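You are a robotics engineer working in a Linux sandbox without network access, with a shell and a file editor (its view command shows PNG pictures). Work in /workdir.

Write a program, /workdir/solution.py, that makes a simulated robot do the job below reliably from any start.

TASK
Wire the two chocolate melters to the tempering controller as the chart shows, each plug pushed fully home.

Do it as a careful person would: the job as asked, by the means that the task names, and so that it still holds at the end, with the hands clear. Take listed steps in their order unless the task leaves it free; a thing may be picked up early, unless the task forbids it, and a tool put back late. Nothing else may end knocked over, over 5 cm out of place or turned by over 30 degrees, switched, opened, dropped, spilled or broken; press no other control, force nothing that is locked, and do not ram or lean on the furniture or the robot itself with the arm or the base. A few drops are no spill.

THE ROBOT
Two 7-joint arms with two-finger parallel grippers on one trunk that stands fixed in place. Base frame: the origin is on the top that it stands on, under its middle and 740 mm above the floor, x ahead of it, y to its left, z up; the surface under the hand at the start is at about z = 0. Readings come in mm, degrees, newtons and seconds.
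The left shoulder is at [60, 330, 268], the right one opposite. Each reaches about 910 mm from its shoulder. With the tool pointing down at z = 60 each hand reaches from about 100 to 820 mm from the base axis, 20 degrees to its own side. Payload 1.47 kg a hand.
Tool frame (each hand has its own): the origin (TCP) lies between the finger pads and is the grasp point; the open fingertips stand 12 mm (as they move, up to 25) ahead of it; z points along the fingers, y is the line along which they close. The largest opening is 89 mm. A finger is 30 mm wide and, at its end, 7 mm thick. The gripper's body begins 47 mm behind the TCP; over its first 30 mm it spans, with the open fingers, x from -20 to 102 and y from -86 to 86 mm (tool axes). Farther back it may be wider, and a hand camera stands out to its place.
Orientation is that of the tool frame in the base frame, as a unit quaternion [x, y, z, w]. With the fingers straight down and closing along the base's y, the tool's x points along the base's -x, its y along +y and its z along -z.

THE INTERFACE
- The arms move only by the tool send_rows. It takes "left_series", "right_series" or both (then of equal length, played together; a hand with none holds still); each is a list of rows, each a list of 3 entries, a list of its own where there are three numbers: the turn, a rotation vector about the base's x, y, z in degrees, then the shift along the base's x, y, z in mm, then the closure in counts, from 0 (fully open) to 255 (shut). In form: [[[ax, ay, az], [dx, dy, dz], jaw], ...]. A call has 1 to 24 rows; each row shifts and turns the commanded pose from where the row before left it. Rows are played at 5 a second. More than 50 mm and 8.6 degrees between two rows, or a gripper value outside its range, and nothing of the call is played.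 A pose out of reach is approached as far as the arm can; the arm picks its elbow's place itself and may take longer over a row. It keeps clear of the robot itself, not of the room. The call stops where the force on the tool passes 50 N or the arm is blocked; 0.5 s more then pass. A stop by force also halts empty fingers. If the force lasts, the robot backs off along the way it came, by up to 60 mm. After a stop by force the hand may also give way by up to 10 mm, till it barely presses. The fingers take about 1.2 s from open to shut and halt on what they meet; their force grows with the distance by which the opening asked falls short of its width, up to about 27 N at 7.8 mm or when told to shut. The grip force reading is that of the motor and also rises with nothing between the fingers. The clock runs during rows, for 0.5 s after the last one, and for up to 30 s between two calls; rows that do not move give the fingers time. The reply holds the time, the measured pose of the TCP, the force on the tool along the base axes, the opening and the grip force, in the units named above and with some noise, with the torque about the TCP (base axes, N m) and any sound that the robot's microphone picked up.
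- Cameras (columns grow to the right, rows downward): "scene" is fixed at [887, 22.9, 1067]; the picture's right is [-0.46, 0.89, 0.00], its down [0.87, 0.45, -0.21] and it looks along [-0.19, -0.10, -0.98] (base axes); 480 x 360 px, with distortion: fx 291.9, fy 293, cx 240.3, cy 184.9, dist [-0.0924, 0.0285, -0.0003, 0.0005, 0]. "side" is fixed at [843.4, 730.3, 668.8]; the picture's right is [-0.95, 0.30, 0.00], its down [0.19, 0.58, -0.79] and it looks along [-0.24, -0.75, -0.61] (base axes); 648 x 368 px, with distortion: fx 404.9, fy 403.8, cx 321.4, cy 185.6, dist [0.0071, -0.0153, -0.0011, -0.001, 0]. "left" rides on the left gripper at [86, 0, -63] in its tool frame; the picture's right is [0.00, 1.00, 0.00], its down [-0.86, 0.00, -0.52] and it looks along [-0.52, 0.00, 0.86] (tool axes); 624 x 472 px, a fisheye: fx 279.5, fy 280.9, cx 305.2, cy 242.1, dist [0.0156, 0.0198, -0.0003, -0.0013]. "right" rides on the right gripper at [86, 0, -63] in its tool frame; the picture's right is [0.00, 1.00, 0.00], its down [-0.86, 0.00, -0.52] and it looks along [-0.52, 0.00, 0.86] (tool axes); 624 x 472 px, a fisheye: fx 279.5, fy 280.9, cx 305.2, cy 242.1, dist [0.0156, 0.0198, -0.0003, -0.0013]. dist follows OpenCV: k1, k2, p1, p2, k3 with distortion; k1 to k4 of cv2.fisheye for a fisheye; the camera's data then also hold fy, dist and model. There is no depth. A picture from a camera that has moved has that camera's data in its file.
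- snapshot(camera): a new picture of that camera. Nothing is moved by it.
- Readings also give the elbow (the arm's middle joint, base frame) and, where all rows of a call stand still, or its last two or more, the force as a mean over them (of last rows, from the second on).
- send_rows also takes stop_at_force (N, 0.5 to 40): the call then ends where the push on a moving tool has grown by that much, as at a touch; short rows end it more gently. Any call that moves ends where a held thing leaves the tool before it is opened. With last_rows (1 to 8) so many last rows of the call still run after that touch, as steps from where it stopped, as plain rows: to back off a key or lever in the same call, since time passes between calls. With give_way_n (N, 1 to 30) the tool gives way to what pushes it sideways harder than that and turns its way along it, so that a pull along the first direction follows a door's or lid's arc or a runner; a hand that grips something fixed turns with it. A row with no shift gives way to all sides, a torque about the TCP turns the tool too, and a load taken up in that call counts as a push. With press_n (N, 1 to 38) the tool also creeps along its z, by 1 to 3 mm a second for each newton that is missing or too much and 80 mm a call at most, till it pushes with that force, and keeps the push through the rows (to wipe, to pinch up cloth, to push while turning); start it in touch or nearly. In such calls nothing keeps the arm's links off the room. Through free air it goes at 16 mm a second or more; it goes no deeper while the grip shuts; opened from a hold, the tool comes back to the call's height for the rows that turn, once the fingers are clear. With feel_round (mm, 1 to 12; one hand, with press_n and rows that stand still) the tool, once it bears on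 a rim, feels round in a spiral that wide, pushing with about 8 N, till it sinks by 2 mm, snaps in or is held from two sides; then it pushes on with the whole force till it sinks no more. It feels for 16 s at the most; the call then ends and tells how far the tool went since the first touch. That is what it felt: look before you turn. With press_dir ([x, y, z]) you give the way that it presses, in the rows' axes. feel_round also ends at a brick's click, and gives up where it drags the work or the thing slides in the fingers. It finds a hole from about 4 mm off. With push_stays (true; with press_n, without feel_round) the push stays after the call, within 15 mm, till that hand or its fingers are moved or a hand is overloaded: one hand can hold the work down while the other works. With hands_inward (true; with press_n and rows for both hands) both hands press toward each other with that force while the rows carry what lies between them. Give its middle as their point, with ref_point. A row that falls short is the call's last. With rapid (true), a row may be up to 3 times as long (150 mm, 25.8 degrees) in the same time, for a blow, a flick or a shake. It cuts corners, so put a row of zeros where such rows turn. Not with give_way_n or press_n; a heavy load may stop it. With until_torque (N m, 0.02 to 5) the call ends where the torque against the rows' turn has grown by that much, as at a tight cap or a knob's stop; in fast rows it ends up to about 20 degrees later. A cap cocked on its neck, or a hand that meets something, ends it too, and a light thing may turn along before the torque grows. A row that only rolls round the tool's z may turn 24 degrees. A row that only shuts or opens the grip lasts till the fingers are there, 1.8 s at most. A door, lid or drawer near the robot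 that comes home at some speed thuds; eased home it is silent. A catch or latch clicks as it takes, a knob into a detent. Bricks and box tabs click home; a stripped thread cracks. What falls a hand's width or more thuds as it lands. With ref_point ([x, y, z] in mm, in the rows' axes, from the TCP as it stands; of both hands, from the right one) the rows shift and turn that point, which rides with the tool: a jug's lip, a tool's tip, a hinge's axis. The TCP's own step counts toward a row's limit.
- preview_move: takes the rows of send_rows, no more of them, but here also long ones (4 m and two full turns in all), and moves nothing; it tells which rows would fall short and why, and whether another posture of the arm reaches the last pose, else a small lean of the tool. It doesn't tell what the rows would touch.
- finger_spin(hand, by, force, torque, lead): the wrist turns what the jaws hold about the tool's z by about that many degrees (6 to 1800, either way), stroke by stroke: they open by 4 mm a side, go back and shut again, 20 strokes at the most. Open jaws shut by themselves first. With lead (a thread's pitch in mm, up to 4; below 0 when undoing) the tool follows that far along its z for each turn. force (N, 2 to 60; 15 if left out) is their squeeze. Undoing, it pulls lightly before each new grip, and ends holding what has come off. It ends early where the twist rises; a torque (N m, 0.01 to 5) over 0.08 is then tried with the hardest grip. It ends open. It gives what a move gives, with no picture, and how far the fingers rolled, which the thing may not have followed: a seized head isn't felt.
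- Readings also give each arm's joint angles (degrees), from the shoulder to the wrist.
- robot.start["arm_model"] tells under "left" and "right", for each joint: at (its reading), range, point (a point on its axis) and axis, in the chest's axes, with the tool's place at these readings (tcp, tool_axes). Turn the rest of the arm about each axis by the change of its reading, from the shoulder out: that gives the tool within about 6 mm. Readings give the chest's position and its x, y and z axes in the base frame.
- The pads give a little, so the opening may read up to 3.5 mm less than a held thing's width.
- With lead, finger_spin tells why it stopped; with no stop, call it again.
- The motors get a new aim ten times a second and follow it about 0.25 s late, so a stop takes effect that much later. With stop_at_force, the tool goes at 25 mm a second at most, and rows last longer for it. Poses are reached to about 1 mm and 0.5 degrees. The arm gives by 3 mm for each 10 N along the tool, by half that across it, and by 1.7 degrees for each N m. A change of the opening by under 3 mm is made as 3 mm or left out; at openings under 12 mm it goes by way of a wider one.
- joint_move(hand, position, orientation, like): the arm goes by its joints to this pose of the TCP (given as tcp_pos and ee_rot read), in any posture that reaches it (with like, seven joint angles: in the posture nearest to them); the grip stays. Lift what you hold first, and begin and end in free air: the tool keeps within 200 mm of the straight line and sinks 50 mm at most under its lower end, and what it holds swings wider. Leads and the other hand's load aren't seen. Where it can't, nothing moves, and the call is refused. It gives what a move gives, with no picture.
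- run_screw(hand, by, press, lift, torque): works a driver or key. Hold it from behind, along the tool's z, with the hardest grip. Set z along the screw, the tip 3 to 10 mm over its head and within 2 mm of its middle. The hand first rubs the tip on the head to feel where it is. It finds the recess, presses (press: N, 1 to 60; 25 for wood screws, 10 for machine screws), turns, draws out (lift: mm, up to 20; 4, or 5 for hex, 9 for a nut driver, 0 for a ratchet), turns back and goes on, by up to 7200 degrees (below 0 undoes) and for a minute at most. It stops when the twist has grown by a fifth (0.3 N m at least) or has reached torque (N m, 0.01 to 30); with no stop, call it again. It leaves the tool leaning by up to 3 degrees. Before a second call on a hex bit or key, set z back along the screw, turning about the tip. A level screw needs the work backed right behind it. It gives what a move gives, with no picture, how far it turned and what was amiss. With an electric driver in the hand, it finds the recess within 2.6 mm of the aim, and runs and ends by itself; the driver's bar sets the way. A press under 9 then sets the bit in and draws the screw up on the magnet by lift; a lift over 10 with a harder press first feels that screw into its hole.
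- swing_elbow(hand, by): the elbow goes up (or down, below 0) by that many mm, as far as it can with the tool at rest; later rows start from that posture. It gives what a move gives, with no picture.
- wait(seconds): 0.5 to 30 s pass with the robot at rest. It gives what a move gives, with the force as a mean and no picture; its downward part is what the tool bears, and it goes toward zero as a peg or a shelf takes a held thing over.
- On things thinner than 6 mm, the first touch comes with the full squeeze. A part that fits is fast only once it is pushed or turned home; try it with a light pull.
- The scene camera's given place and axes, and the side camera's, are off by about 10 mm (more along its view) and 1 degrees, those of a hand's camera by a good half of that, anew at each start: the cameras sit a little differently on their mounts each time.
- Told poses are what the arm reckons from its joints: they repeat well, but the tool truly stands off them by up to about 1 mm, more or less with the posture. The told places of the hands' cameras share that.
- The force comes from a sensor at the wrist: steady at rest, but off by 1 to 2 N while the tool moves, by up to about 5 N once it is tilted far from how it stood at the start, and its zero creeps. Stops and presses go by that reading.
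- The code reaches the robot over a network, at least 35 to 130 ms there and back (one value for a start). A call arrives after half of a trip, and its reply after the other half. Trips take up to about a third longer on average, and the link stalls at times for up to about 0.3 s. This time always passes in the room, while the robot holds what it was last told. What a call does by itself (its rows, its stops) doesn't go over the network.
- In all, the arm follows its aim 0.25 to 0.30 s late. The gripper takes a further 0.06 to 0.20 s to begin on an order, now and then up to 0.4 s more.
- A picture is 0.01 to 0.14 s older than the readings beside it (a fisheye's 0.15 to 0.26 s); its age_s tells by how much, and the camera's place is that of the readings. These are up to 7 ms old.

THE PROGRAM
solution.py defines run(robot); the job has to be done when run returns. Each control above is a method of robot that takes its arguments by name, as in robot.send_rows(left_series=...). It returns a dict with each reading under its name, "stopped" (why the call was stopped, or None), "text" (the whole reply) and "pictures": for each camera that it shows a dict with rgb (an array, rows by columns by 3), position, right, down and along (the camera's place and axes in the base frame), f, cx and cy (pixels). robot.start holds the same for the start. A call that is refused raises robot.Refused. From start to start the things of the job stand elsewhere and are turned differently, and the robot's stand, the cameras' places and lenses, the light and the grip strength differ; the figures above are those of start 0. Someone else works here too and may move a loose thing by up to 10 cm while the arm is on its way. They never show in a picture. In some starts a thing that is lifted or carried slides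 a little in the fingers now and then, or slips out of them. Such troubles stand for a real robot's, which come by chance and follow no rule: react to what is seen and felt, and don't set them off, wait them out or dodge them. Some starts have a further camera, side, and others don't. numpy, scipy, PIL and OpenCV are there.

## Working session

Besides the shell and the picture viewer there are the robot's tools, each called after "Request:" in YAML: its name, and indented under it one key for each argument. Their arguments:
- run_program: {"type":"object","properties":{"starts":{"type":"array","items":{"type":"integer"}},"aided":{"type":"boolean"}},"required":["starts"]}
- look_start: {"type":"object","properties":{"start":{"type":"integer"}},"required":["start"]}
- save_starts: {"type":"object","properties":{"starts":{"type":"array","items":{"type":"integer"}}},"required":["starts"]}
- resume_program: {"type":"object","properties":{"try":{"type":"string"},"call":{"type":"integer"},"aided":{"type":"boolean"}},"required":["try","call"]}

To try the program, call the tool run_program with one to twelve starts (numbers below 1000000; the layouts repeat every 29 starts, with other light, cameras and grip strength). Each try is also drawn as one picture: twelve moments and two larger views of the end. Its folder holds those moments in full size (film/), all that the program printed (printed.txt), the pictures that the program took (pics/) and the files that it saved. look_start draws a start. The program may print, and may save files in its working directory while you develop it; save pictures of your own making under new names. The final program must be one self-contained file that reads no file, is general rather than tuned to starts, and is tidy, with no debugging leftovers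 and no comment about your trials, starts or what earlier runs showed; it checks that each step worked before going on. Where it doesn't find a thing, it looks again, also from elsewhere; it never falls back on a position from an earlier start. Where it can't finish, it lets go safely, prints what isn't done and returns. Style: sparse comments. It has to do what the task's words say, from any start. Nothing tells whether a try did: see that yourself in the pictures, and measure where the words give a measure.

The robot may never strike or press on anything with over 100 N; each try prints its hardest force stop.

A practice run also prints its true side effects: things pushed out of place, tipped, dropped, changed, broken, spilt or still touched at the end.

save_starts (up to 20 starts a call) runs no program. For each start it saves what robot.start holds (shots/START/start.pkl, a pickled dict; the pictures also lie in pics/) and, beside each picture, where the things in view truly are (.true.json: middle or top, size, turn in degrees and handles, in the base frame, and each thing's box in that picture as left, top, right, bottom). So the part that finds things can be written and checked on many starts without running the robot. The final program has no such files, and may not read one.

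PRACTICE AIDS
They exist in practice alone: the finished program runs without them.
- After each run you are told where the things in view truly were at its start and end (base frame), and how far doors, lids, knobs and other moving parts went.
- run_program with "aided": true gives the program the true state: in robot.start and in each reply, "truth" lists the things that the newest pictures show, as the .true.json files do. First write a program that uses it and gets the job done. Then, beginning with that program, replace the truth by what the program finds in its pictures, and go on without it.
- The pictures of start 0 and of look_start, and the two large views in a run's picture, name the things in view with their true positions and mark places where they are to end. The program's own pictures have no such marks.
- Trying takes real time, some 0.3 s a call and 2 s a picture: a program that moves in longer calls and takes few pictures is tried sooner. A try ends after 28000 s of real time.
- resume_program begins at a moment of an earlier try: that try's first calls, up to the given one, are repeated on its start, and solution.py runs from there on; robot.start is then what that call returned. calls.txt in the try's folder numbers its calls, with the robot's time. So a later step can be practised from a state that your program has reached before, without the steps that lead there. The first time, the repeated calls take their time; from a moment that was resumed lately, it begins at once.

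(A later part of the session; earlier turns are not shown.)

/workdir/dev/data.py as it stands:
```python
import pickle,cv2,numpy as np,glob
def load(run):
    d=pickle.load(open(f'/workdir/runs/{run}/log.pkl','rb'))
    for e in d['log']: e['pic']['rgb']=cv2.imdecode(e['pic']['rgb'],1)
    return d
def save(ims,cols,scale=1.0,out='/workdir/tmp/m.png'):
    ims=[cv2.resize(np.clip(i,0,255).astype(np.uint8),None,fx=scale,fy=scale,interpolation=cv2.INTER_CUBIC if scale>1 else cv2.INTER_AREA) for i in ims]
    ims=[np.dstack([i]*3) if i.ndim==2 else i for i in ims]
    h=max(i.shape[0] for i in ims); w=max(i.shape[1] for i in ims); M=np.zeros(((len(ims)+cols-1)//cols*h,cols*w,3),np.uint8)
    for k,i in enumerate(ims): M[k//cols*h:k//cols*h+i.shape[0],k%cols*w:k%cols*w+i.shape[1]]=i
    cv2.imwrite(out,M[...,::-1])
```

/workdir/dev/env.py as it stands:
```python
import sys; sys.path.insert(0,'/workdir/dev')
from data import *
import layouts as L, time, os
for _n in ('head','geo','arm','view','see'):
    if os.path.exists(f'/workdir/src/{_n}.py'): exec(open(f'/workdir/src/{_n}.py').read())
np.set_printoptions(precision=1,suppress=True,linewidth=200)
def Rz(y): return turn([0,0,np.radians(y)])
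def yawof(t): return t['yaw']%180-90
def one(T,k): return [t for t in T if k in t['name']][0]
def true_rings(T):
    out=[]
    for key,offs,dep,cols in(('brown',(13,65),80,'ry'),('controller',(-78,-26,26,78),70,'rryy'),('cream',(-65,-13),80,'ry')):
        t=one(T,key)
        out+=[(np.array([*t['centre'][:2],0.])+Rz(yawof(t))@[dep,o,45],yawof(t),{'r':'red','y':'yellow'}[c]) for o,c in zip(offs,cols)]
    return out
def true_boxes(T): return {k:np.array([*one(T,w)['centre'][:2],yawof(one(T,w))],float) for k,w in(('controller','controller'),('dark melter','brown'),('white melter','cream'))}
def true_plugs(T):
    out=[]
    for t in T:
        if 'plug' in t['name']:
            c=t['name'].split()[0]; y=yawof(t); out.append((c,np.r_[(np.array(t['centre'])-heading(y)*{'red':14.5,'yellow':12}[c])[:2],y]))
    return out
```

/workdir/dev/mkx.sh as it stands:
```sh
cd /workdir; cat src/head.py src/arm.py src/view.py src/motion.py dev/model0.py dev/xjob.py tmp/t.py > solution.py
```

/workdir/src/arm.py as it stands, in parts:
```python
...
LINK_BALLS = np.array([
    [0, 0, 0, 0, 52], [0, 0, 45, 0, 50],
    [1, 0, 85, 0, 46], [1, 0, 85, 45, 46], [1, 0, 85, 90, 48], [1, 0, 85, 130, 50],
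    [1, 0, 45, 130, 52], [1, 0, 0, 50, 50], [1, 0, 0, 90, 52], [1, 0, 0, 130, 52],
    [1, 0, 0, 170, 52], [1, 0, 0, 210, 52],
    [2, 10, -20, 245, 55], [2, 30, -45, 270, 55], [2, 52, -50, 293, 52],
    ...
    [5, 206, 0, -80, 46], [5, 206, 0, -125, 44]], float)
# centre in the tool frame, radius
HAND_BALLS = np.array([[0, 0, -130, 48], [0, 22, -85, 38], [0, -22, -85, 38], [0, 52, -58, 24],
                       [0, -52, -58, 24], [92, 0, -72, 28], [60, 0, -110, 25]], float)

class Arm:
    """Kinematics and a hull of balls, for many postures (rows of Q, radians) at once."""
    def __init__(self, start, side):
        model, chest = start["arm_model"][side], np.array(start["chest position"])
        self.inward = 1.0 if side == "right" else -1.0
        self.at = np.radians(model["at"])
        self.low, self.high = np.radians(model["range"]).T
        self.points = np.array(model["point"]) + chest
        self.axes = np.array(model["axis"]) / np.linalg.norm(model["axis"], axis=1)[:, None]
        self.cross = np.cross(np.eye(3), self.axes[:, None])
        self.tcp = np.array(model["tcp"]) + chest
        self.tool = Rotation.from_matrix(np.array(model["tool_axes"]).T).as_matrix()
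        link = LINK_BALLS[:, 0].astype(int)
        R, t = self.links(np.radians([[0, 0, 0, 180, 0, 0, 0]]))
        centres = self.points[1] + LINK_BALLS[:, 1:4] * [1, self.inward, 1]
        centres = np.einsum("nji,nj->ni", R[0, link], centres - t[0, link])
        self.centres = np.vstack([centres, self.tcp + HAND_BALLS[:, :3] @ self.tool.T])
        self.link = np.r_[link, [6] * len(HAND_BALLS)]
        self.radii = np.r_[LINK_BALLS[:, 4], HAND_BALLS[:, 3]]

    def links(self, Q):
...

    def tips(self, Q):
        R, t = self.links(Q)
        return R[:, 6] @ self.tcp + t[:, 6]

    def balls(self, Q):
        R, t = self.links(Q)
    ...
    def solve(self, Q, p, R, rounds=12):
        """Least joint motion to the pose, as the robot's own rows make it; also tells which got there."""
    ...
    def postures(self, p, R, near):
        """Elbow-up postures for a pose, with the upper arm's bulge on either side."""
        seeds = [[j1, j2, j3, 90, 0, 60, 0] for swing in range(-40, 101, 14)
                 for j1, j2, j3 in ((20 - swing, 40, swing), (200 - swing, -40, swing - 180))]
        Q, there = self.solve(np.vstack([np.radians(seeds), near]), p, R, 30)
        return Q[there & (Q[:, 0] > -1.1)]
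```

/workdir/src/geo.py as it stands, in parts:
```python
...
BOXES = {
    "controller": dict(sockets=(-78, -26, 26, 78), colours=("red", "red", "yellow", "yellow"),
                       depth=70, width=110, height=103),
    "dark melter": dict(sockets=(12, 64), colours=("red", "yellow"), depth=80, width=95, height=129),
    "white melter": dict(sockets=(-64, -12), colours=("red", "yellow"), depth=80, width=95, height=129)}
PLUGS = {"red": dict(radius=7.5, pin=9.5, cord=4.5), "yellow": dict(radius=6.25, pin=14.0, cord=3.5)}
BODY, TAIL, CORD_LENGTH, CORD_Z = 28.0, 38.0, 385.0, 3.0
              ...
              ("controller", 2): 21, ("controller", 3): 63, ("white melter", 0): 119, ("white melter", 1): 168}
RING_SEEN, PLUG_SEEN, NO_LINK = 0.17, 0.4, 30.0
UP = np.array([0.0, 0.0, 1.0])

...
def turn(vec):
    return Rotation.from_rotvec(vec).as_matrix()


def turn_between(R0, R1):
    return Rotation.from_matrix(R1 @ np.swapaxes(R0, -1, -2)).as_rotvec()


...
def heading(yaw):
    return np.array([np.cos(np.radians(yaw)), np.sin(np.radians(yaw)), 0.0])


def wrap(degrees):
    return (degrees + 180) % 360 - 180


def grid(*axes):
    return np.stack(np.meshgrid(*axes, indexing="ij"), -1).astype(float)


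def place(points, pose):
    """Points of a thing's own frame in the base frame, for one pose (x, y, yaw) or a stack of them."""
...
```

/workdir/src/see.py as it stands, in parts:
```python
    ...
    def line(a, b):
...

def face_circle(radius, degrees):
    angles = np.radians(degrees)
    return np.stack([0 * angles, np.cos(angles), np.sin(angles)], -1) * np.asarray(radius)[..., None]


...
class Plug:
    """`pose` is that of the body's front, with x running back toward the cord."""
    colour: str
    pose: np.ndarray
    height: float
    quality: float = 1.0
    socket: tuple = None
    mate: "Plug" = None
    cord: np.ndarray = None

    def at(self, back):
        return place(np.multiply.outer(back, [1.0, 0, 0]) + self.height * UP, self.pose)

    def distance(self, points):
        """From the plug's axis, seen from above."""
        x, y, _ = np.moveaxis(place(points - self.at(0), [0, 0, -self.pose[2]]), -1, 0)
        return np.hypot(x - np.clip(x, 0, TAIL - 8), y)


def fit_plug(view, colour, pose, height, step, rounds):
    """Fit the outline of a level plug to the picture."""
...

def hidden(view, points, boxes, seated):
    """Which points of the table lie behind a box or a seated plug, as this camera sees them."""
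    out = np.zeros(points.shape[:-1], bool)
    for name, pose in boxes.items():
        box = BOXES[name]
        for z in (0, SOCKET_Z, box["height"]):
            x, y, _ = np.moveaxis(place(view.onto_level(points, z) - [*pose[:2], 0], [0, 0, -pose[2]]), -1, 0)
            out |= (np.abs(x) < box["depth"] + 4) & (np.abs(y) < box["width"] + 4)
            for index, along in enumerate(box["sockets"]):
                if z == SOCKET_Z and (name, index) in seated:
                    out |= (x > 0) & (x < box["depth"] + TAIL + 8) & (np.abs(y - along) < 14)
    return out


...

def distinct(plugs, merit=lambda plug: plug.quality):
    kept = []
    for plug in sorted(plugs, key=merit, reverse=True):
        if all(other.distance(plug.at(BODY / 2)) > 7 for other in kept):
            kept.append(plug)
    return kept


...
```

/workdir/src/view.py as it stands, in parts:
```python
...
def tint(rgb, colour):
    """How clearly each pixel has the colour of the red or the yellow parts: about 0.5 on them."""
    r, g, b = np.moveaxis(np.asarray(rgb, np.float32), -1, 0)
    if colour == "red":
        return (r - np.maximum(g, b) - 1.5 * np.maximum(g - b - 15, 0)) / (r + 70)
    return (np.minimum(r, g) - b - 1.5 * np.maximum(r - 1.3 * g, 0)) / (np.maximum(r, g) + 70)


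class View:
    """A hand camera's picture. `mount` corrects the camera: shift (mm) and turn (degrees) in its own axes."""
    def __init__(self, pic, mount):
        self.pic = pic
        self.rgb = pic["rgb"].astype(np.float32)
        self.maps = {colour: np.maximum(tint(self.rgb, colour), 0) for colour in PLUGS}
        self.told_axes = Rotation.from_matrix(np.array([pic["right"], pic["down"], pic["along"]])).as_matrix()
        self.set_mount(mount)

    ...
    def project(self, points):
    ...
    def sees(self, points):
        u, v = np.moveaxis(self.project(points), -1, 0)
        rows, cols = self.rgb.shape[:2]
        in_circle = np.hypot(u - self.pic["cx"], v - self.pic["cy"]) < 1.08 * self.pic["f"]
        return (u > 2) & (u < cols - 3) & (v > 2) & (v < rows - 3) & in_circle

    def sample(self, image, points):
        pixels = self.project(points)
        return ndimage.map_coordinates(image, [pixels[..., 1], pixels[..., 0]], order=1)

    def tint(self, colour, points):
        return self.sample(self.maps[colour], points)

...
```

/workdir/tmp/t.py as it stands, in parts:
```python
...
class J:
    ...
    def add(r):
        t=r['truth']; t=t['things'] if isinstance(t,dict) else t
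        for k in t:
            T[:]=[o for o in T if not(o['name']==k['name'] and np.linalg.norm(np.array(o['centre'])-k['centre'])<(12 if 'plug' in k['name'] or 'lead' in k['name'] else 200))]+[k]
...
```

```bash
cd /workdir && cp -r src src_old && python3 - <<'EOF'
import re
g=open('src/geo.py').read()
g=g.replace('''RING_SEEN, PLUG_SEEN, NO_LINK = 0.17, 0.4, 30.0
''','''RING_SEEN, PLUG_SEEN, CHART_SEEN, LINE_SEEN, NO_LINK = 0.17, 0.4, 0.2, 0.08, 30.0
''')
g+='''

def block(pose, centre, half, lean=0.0):
    """A cuboid (centre, axes, half sizes) given in the frame of a thing."""
    return place(centre, pose), Rotation.from_euler("ZY", [pose[2], lean], degrees=True).as_matrix(), np.array(half)


def block_gaps(points, blocks):
    """Distance of each point from the nearest of the blocks, below zero inside it."""
    gaps = np.full(points.shape[:-1], np.inf)
    for centre, axes, half in blocks:
        out = np.abs((points - centre) @ axes) - half
        gaps = np.minimum(gaps, np.linalg.norm(np.maximum(out, 0), axis=-1) + np.minimum(out.max(-1), 0))
    return gaps


def pose_steps(p0, R0, p1, R1, mm=40.0, degrees=8.0):
    vec = turn_between(R0, R1)
    n = int(max(1, np.ceil(np.linalg.norm(p1 - p0) / mm), np.ceil(np.degrees(np.linalg.norm(vec)) / degrees)))
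    return [(p0 + (p1 - p0) * k / n, turn(vec * k / n) @ R0) for k in range(1, n + 1)]


def along_path(poses):
    return poses[:1] + [step for a, b in zip(poses, poses[1:]) for step in pose_steps(*a, *b, 30, 12)]
'''
open('src/geo.py','w').write(g)

a=open('src/arm.py').read()
a=a.replace('''# centre in the tool frame, radius
HAND_BALLS = np.array([[0, 0, -130, 48], [0, 22, -85, 38], [0, -22, -85, 38], [0, 52, -58, 24],
                       [0, -52, -58, 24], [92, 0, -72, 28], [60, 0, -110, 25]], float)''','''# centre in the tool frame, radius; the last one holds the fingers
HAND_BALLS = np.array([[0, 0, -130, 48], [0, 22, -85, 38], [0, -22, -85, 38], [0, 52, -58, 24],
                       [0, -52, -58, 24], [92, 0, -72, 28], [60, 0, -110, 25], [0, 0, 0, 28]], float)''')
a=a.replace('''        self.low, self.high = np.radians(model["range"]).T
''','''        self.low, self.high = np.radians(np.array(model["range"]) + [3, -3]).T
''')
a=a.replace('''    def tips(self, Q):
        R, t = self.links(Q)
        return R[:, 6] @ self.tcp + t[:, 6]

''','')
open('src/arm.py','w').write(a)

v=open('src/view.py').read()
v=v.replace('''    def sample(self, image, points):''','''    def sees_past_fingers(self, points):
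        return self.sees(points) & (self.project(points)[..., 1] < self.pic["cy"] + 0.15 * self.pic["f"])

    def hidden(self, points, blocks):
        """Which points lie in or behind one of the blocks."""
        sights = points + np.multiply.outer(np.linspace(0, 0.8, 50), self.pos - points)
        return block_gaps(sights, blocks).min(0) < 4

    def sample(self, image, points):''')
v=v.replace('''        self.told_axes =''','''        self.wide_maps = {colour: ndimage.maximum_filter(image, 3) for colour, image in self.maps.items()}
        self.told_axes =''')
open('src/view.py','w').write(v)

s=open('src/see.py').read()
i=s.index('def hidden('); j=s.index('def distinct(')
s=s[:i]+'''def refit_plug(view, colour, pose):
    """The plug that lies on the table near a guess; its quality is low for a mere tangle of cords."""
    r = PLUGS[colour]["radius"]
    pose, contrast = fit_plug(view, colour, pose, r, 1.4, 4)
    plug = Plug(colour, np.r_[pose[:2], wrap(pose[2])], r)
    body = view.tint(colour, place(grid(np.arange(3, BODY - 2), np.linspace(-0.6, 0.6, 5) * r, [r]), pose))
    plug.quality = contrast / max(0.25, np.percentile(body, 90)) * (body > 0.55 * np.percentile(body, 90)).mean()
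    return plug


def find_plugs(view, colour, blocks, centre, reach):
    """Plugs that lie on the table within `reach` of a point, clear of the blocks."""
    r, steps = PLUGS[colour]["radius"], np.arange(-reach, reach, 1.0)
    cells = grid(centre[0] + steps, centre[1] + steps, [r])[:, :, 0]
    top = view.tint(colour, cells) * view.sees(cells) * (cells[..., 0] > 330)
    solid = top > np.maximum(0.5 * ndimage.maximum_filter(top, 15), 0.16)
    thickness = ndimage.distance_transform_edt(ndimage.binary_closing(solid, np.ones((3, 3))))
    thickness = ndimage.gaussian_filter(thickness, 1.0)
    thick = thickness > 0.6 * r
    cells, thickness = cells[thick], thickness[thick] * ~view.hidden(cells[thick], blocks)
    plugs = []
    while thickness.any():
        middle = cells[thickness.argmax()]
        thickness[np.linalg.norm(cells - middle, axis=-1) < 11] = 0
        guesses = [np.r_[(middle - heading(yaw) * 14)[:2], yaw] for yaw in range(-180, 180, 24)]
        pose = max((fit_plug(view, colour, guess, r, 2.4, 1) for guess in guesses), key=lambda fit: fit[1])[0]
        plug = refit_plug(view, colour, pose)
        if plug.quality > PLUG_SEEN and view.sees(plug.at(np.array([-8, TAIL + 8]))).all():
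            plugs.append(plug)
            thickness[plug.distance(cells) < r + 1] = 0
    return distinct(plugs)


'''+s[j:]
s=s.replace('''    quality: float = 1.0
    socket: tuple = None
    mate: "Plug" = None
    cord: np.ndarray = None
''','''    quality: float = 1.0
''')
s=s.replace('''def face_circle(''','''def box_block(name, pose):
    box = BOXES[name]
    return block(pose, [0, 0, box["height"] / 2], [box["depth"], box["width"], box["height"] / 2])


def face_circle(''')
s+='''

def coloured(views, points):
    """Which points hold a piece of a lead: every view that sees them shows one colour there."""
    seen = np.array([view.sees_past_fingers(points) for view in views])
    return np.any([np.all(~seen | [view.sample(view.wide_maps[colour], points) > 0.24 for view in views], 0)
                   for colour in PLUGS], 0) & seen.any(0)
'''
open('src/see.py','w').write(s)
EOF
cat > tmp/c.py <<'EOF'
exec(open('/workdir/dev/env.py').read())
M=pickle.load(open('/workdir/tmp/mounts.pkl','rb')); good=[];bad=[]
t0=time.time();k=0
for n in (3,20,21,25,28):
    d=load(f'011_start{n}'); T=d['T']; B=[box_block(*b) for b in true_boxes(T).items()]; TP=true_plugs(T)
    for e in d['log'][2:]:
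        v=View(e['pic'],M[n,e['side']][:6])
        for col in PLUGS:
            k+=1
            for p in find_plugs(v,col,B,e['pos'],330 if e['pos'][2]>200 else 150):
                tp=min((q for c,q in TP if c==col),key=lambda q:np.linalg.norm(q[:2]-p.pose[:2]))
                (bad if np.linalg.norm(tp[:2]-p.pose[:2])>5 else good).append((round(p.quality,2),n,col,int(np.linalg.norm(p.at(14)-v.pos)),int(np.linalg.norm(tp[:2]-p.pose[:2]))))
print((time.time()-t0)/k)
print(len(good),sorted(good)[:12]); print(sorted(bad))
EOF
python3 tmp/c.py
```

```text
0.19847959359486897
258 [(np.float64(0.45), 21, 'yellow', 250, 1), (np.float64(0.5), 28, 'yellow', 252, 1), (np.float64(0.51), 25, 'yellow', 343, 1), (np.float64(0.52), 21, 'yellow', 154, 1), (np.float64(0.52), 25, 'yellow', 258, 1), (np.float64(0.53), 25, 'yellow', 345, 1), (np.float64(0.54), 21, 'yellow', 209, 1), (np.float64(0.54), 28, 'red', 317, 2), (np.float64(0.56), 25, 'yellow', 317, 1), (np.float64(0.56), 28, 'yellow', 214, 0), (np.float64(0.58), 25, 'red', 241, 1), (np.float64(0.58), 25, 'red', 399, 2)]
[(np.float64(0.41), 21, 'yellow', 167, 40)]
```

```bash
cd /workdir && sed -i 's/^M=pickle/PLUG_SEEN=0.2\nM=pickle/' tmp/c.py && sed -i 's/round(p.quality,2)/round(float(p.quality),2)/' tmp/c.py && python3 tmp/c.py
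cat > src/motion.py <<'EOF'
# ---------------------------------------------------------------- moving the arms

class Trouble(Exception):
    """A step did not work out."""


class Room:
    """What the arms keep clear of. Wide blocks stand in for the chart and the boxes until they are found."""

    def __init__(self):
        self.pole = block([0, 0, 0], [0, 0, 600], [45, 45, 600])
        self.chart = [block([250, 0, 0], [0, 0, 190], [85, 380, 190]), block([75, 0, 0], [0, 0, 190], [90, 160, 190])]
        self.boxes = [block([470, 0, 0], [0, 0, 65], [130, 480, 65])]
        self.middle = 0.0

    def set_chart(self, pose, doubt):
        self.chart = [block(pose, [-12, 0, 238], np.array([6, 210, 151]) + doubt, -CHART_LEAN)]

    def set_boxes(self, poses):
        self.boxes = [box_block(name, pose) for name, pose in poses.items()]
        self.middle = poses["controller"][1]

    def gap(self, balls, radii):
        """Least distance from the chart, the camera's pole and the wall on the right."""
        wall = balls[..., 1] - self.middle + WALL_DISTANCE
        return (np.minimum(block_gaps(balls, self.chart + [self.pole]), wall) - radii).min(-1)

    def box_gap(self, balls, radii):
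        return (block_gaps(balls, self.boxes) - radii).min(-1)

    def hand_gap(self, poses):
        """Least distance of a hand from the boxes, and of its body from the table, along a path."""
        balls = np.array([p + HAND_BALLS[:, :3] @ R.T for p, R in along_path(poses)])
        return min(self.box_gap(balls, HAND_BALLS[:, 3]).min(), (balls[..., 2] - HAND_BALLS[:, 3])[:, :-1].min())


class Link:
    """Calls the robot, and keeps its last readings and whether a plug was heard to snap in."""

    def __init__(self, robot):
        self.robot, self.state, self.snapped = robot, robot.start, False

    def call(self, name, **arguments):
        try:
            self.state = getattr(self.robot, name)(**arguments)
        except self.robot.Refused as refusal:
            raise Trouble("%s was refused: %s" % (name, refusal))
        self.snapped |= any(line.startswith("heard") and "snap" in line for line in self.state["text"].splitlines())
        debug_call(self, name, arguments)  #DBG
        return self.state["stopped"]


class Hand:
    def __init__(self, link, room, side):
        self.link, self.room, self.side = link, room, side
        self.arm = Arm(link.robot.start, side)
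        self.outward = -self.arm.inward
        self.mount = np.zeros(6)
        self.jaw = 0
        self.other = None

    pos = property(lambda self: np.array(self.link.state[self.side + "_tcp_pos"]))
    rot = property(lambda self: Rotation.from_quat(self.link.state[self.side + "_ee_rot"]).as_matrix())
    q = property(lambda self: np.radians(self.link.state[self.side + "_joint angles"]))
    force = property(lambda self: np.array(self.link.state[self.side + "_wrist_force"]))
    width = property(lambda self: self.link.state[self.side + "_width"])

    def rows(self, rows, **options):
        rows = [[np.degrees(vec).tolist(), np.asarray(shift, float).tolist(), self.jaw] for vec, shift in rows]
        return self.link.call("send_rows", **{self.side + "_series": rows}, **options)

    def rest(self, count=2, **options):
        return self.rows([(np.zeros(3), np.zeros(3))] * count, **options)

    def shift(self, vec):
        return self.rows([(np.zeros(3), vec)] + [(np.zeros(3), np.zeros(3))] * 2)

    def set_opening(self, width):
        jaw = 255 if width == 0 else int(np.clip(155 + (35 - width) * 2.85, 0, 255))
        if jaw != self.jaw:
            self.jaw = jaw
            self.rest(1)

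    def go(self, p, R=None, mm=40.0, **options):
        """A straight move; tells why it was stopped, if it was."""
        p0, R0 = self.pos, self.rot
        R = R0 if R is None else R
        n = len(pose_steps(p0, R0, p, R, mm))
        for first in range(0, n, 24):
            stopped = self.rows([(turn_between(R0, R) / n, (p - p0) / n)] * min(24, n - first), **options)
            if stopped:
                return stopped
        return None

    def move(self, p, R=None, **options):
        """A straight move that has to get there."""
        stopped = self.go(p, R, **options)
        if not stopped and np.linalg.norm(self.pos - p) > 3:
            stopped = self.rest() or self.go(p, R, **options)
        if stopped or np.linalg.norm(self.pos - p) > 4:
            raise Trouble("the %s hand did not get to %s: %s" % (self.side, np.round(p), stopped or "out of reach"))

    def room_gap(self, Q):
        """Least distance of the arm from the things of the room, for each posture; the hand may be at a box."""
        balls, radii, n = self.arm.balls(Q), self.arm.radii, len(LINK_BALLS)
        return np.minimum(self.room.gap(balls, radii), self.room.box_gap(balls[:, :n], radii[:n]))

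    def arm_gaps(self, Q, others):
        """Least distance between this arm in each posture and the other one in each of its."""
        mine, theirs = self.arm.balls(Q)[:, UPPER_ARM:], self.other.arm.balls(others)[:, UPPER_ARM:]
        radii = self.arm.radii[UPPER_ARM:]
        d = cdist(mine.reshape(-1, 3), theirs.reshape(-1, 3)).reshape(len(Q), len(radii), len(others), -1)
        return (d - radii[:, None, None] - radii).min((1, 3))

    def gap(self, Q):
        return np.minimum(self.room_gap(Q), self.arm_gaps(Q, self.other.q[None])[:, 0])

    def free_gap(self, Q):
        """Least distance from anything, the table and the leads on it included."""
        balls, radii = self.arm.balls(Q), self.arm.radii
        return np.minimum.reduce([self.room.gap(balls, radii), self.room.box_gap(balls, radii),
                                  (balls[..., 2] - radii).min(1) - 35, self.arm_gaps(Q, self.other.q[None])[:, 0]])

    def follow(self, Q, poses, gap):
        """The postures that get through the poses by rows: as they begin and end, and their least gap."""
        end, least = Q, np.full(len(Q), np.inf)
        for p, R in along_path(poses):
            if len(Q):
                end, there = self.arm.solve(end, p, R)
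                least = np.minimum(least, gap(end))
                keep = there & (least > LEAST_GAP)
                Q, end, least = Q[keep], end[keep], least[keep]
        return Q, end, least

    def way_margin(self, way):
        """Worst lack of room along joint moves; more room is wanted the farther from their ends."""
        Q = np.vstack([np.linspace(a, b, 2 + int(np.abs(b - a).max() / 0.06)) for a, b in zip(way, way[1:])])
        gaps = self.free_gap(Q)
        run = np.r_[0, np.cumsum(np.abs(np.diff(Q[:, :6], axis=0)).max(1))]
        wanted = np.minimum(np.minimum(gaps[0] + 30 * run, gaps[-1] + 30 * (run[-1] - run)), 45)
        return np.minimum(gaps - wanted, gaps - min(gaps[0], gaps[-1], 20) - 20).min() if gaps.min() < 4 else (gaps - wanted).min()

    def find_way(self, goal):
        start, rng = self.q, np.random.default_rng(0)
        way = [start, goal]
        best = self.way_margin(way)
        for attempt in range(600):
            if best > -5 - attempt / 40:
                break
            spread = (0.15 + attempt / 800) * np.array([1, 0.6, 1, 0.6, 0.6, 0.6, 0.3])
            if attempt % 3 == 2 and len(way) > 2:
                vias = way[1:-1] + rng.normal(0, 0.3, (len(way) - 2, 7)) * spread
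            else:
                shares = rng.random((1, 1)) if attempt % 3 else np.array([[0.1], [0.9]])
                vias = start + (goal - start) * shares + rng.normal(0, 1, (len(shares), 7)) * spread
            trial = [start, *np.clip(vias, self.arm.low, self.arm.high), goal]
            margin = self.way_margin(trial)
            if margin > best:
                best, way = margin, trial
        debug("   way", self.side, len(way), attempt, round(best), np.degrees(goal).round())  #DBG
        return way if best > -22 else None

    def travel(self, goals):
        """Joint moves to the first of the postures with a free way, short enough to stay on that way."""
        way = next(filter(None, map(self.find_way, goals[:3])), None)
        if way is None:
            raise Trouble("no free way for the %s arm" % self.side)
        for a, b in zip(way, way[1:]):
            for q in np.linspace(a, b, 2 + int(np.abs(b - a).max() / 0.9))[1:]:
                p, R = self.arm.pose(q)
                stopped = self.link.call("joint_move", hand=self.side, position=p.tolist(), like=np.degrees(q).tolist(),
                                         orientation=Rotation.from_matrix(R).as_quat().tolist())
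                if stopped:
                    raise Trouble("the %s arm was stopped: %s" % (self.side, stopped))

    def merit(self, Q, gaps):
        """Room counts up to a point; beyond it, a short way and joints off their limits."""
        limit = np.minimum(Q - self.arm.low, self.arm.high - Q).min(1)
        return np.minimum(gaps, 45) - 3 * np.abs(Q - self.q)[:, :6].max(1) - 60 * np.maximum(0.25 - limit, 0)

    def reach(self, p, R):
        """Travel to a pose in free air, or to one a little higher or farther out if that has more room."""
        for least, offset in itertools.product((25, LEAST_GAP), ([0, 0, 0], [0, 0, 40], [-20, 60, 40], [-40, 120, 70])):
            Q = self.arm.postures(np.add(p, np.multiply(offset, [1, self.outward, 1])), R, self.q)
            gaps = self.free_gap(Q) if len(Q) else np.zeros(0)
            if (gaps > least).any():
                Q, gaps = Q[gaps > least], gaps[gaps > least]
                return self.travel(Q[np.argsort(-self.merit(Q, gaps))])
        raise Trouble("the %s arm has no room at %s" % (self.side, np.round(p)))

    def look(self):
        self.link.call("wait", seconds=0.5)
        return View(self.link.robot.snapshot(camera=self.side)["pictures"][self.side], self.mount)
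EOF
```

```text
0.1941665236155192
258 [(0.45, 21, 'yellow', 250, 1), (0.5, 28, 'yellow', 252, 1), (0.51, 25, 'yellow', 343, 1), (0.52, 21, 'yellow', 154, 1), (0.52, 25, 'yellow', 258, 1), (0.53, 25, 'yellow', 345, 1), (0.54, 21, 'yellow', 209, 1), (0.54, 28, 'red', 317, 2), (0.56, 25, 'yellow', 317, 1), (0.56, 28, 'yellow', 214, 0), (0.58, 25, 'red', 241, 1), (0.58, 25, 'red', 399, 2)]
[(0.22, 28, 'red', 366, 190), (0.28, 28, 'red', 177, 104), (0.3, 28, 'red', 304, 89), (0.34, 28, 'red', 327, 86), (0.37, 28, 'red', 377, 96), (0.41, 21, 'yellow', 167, 40)]
```

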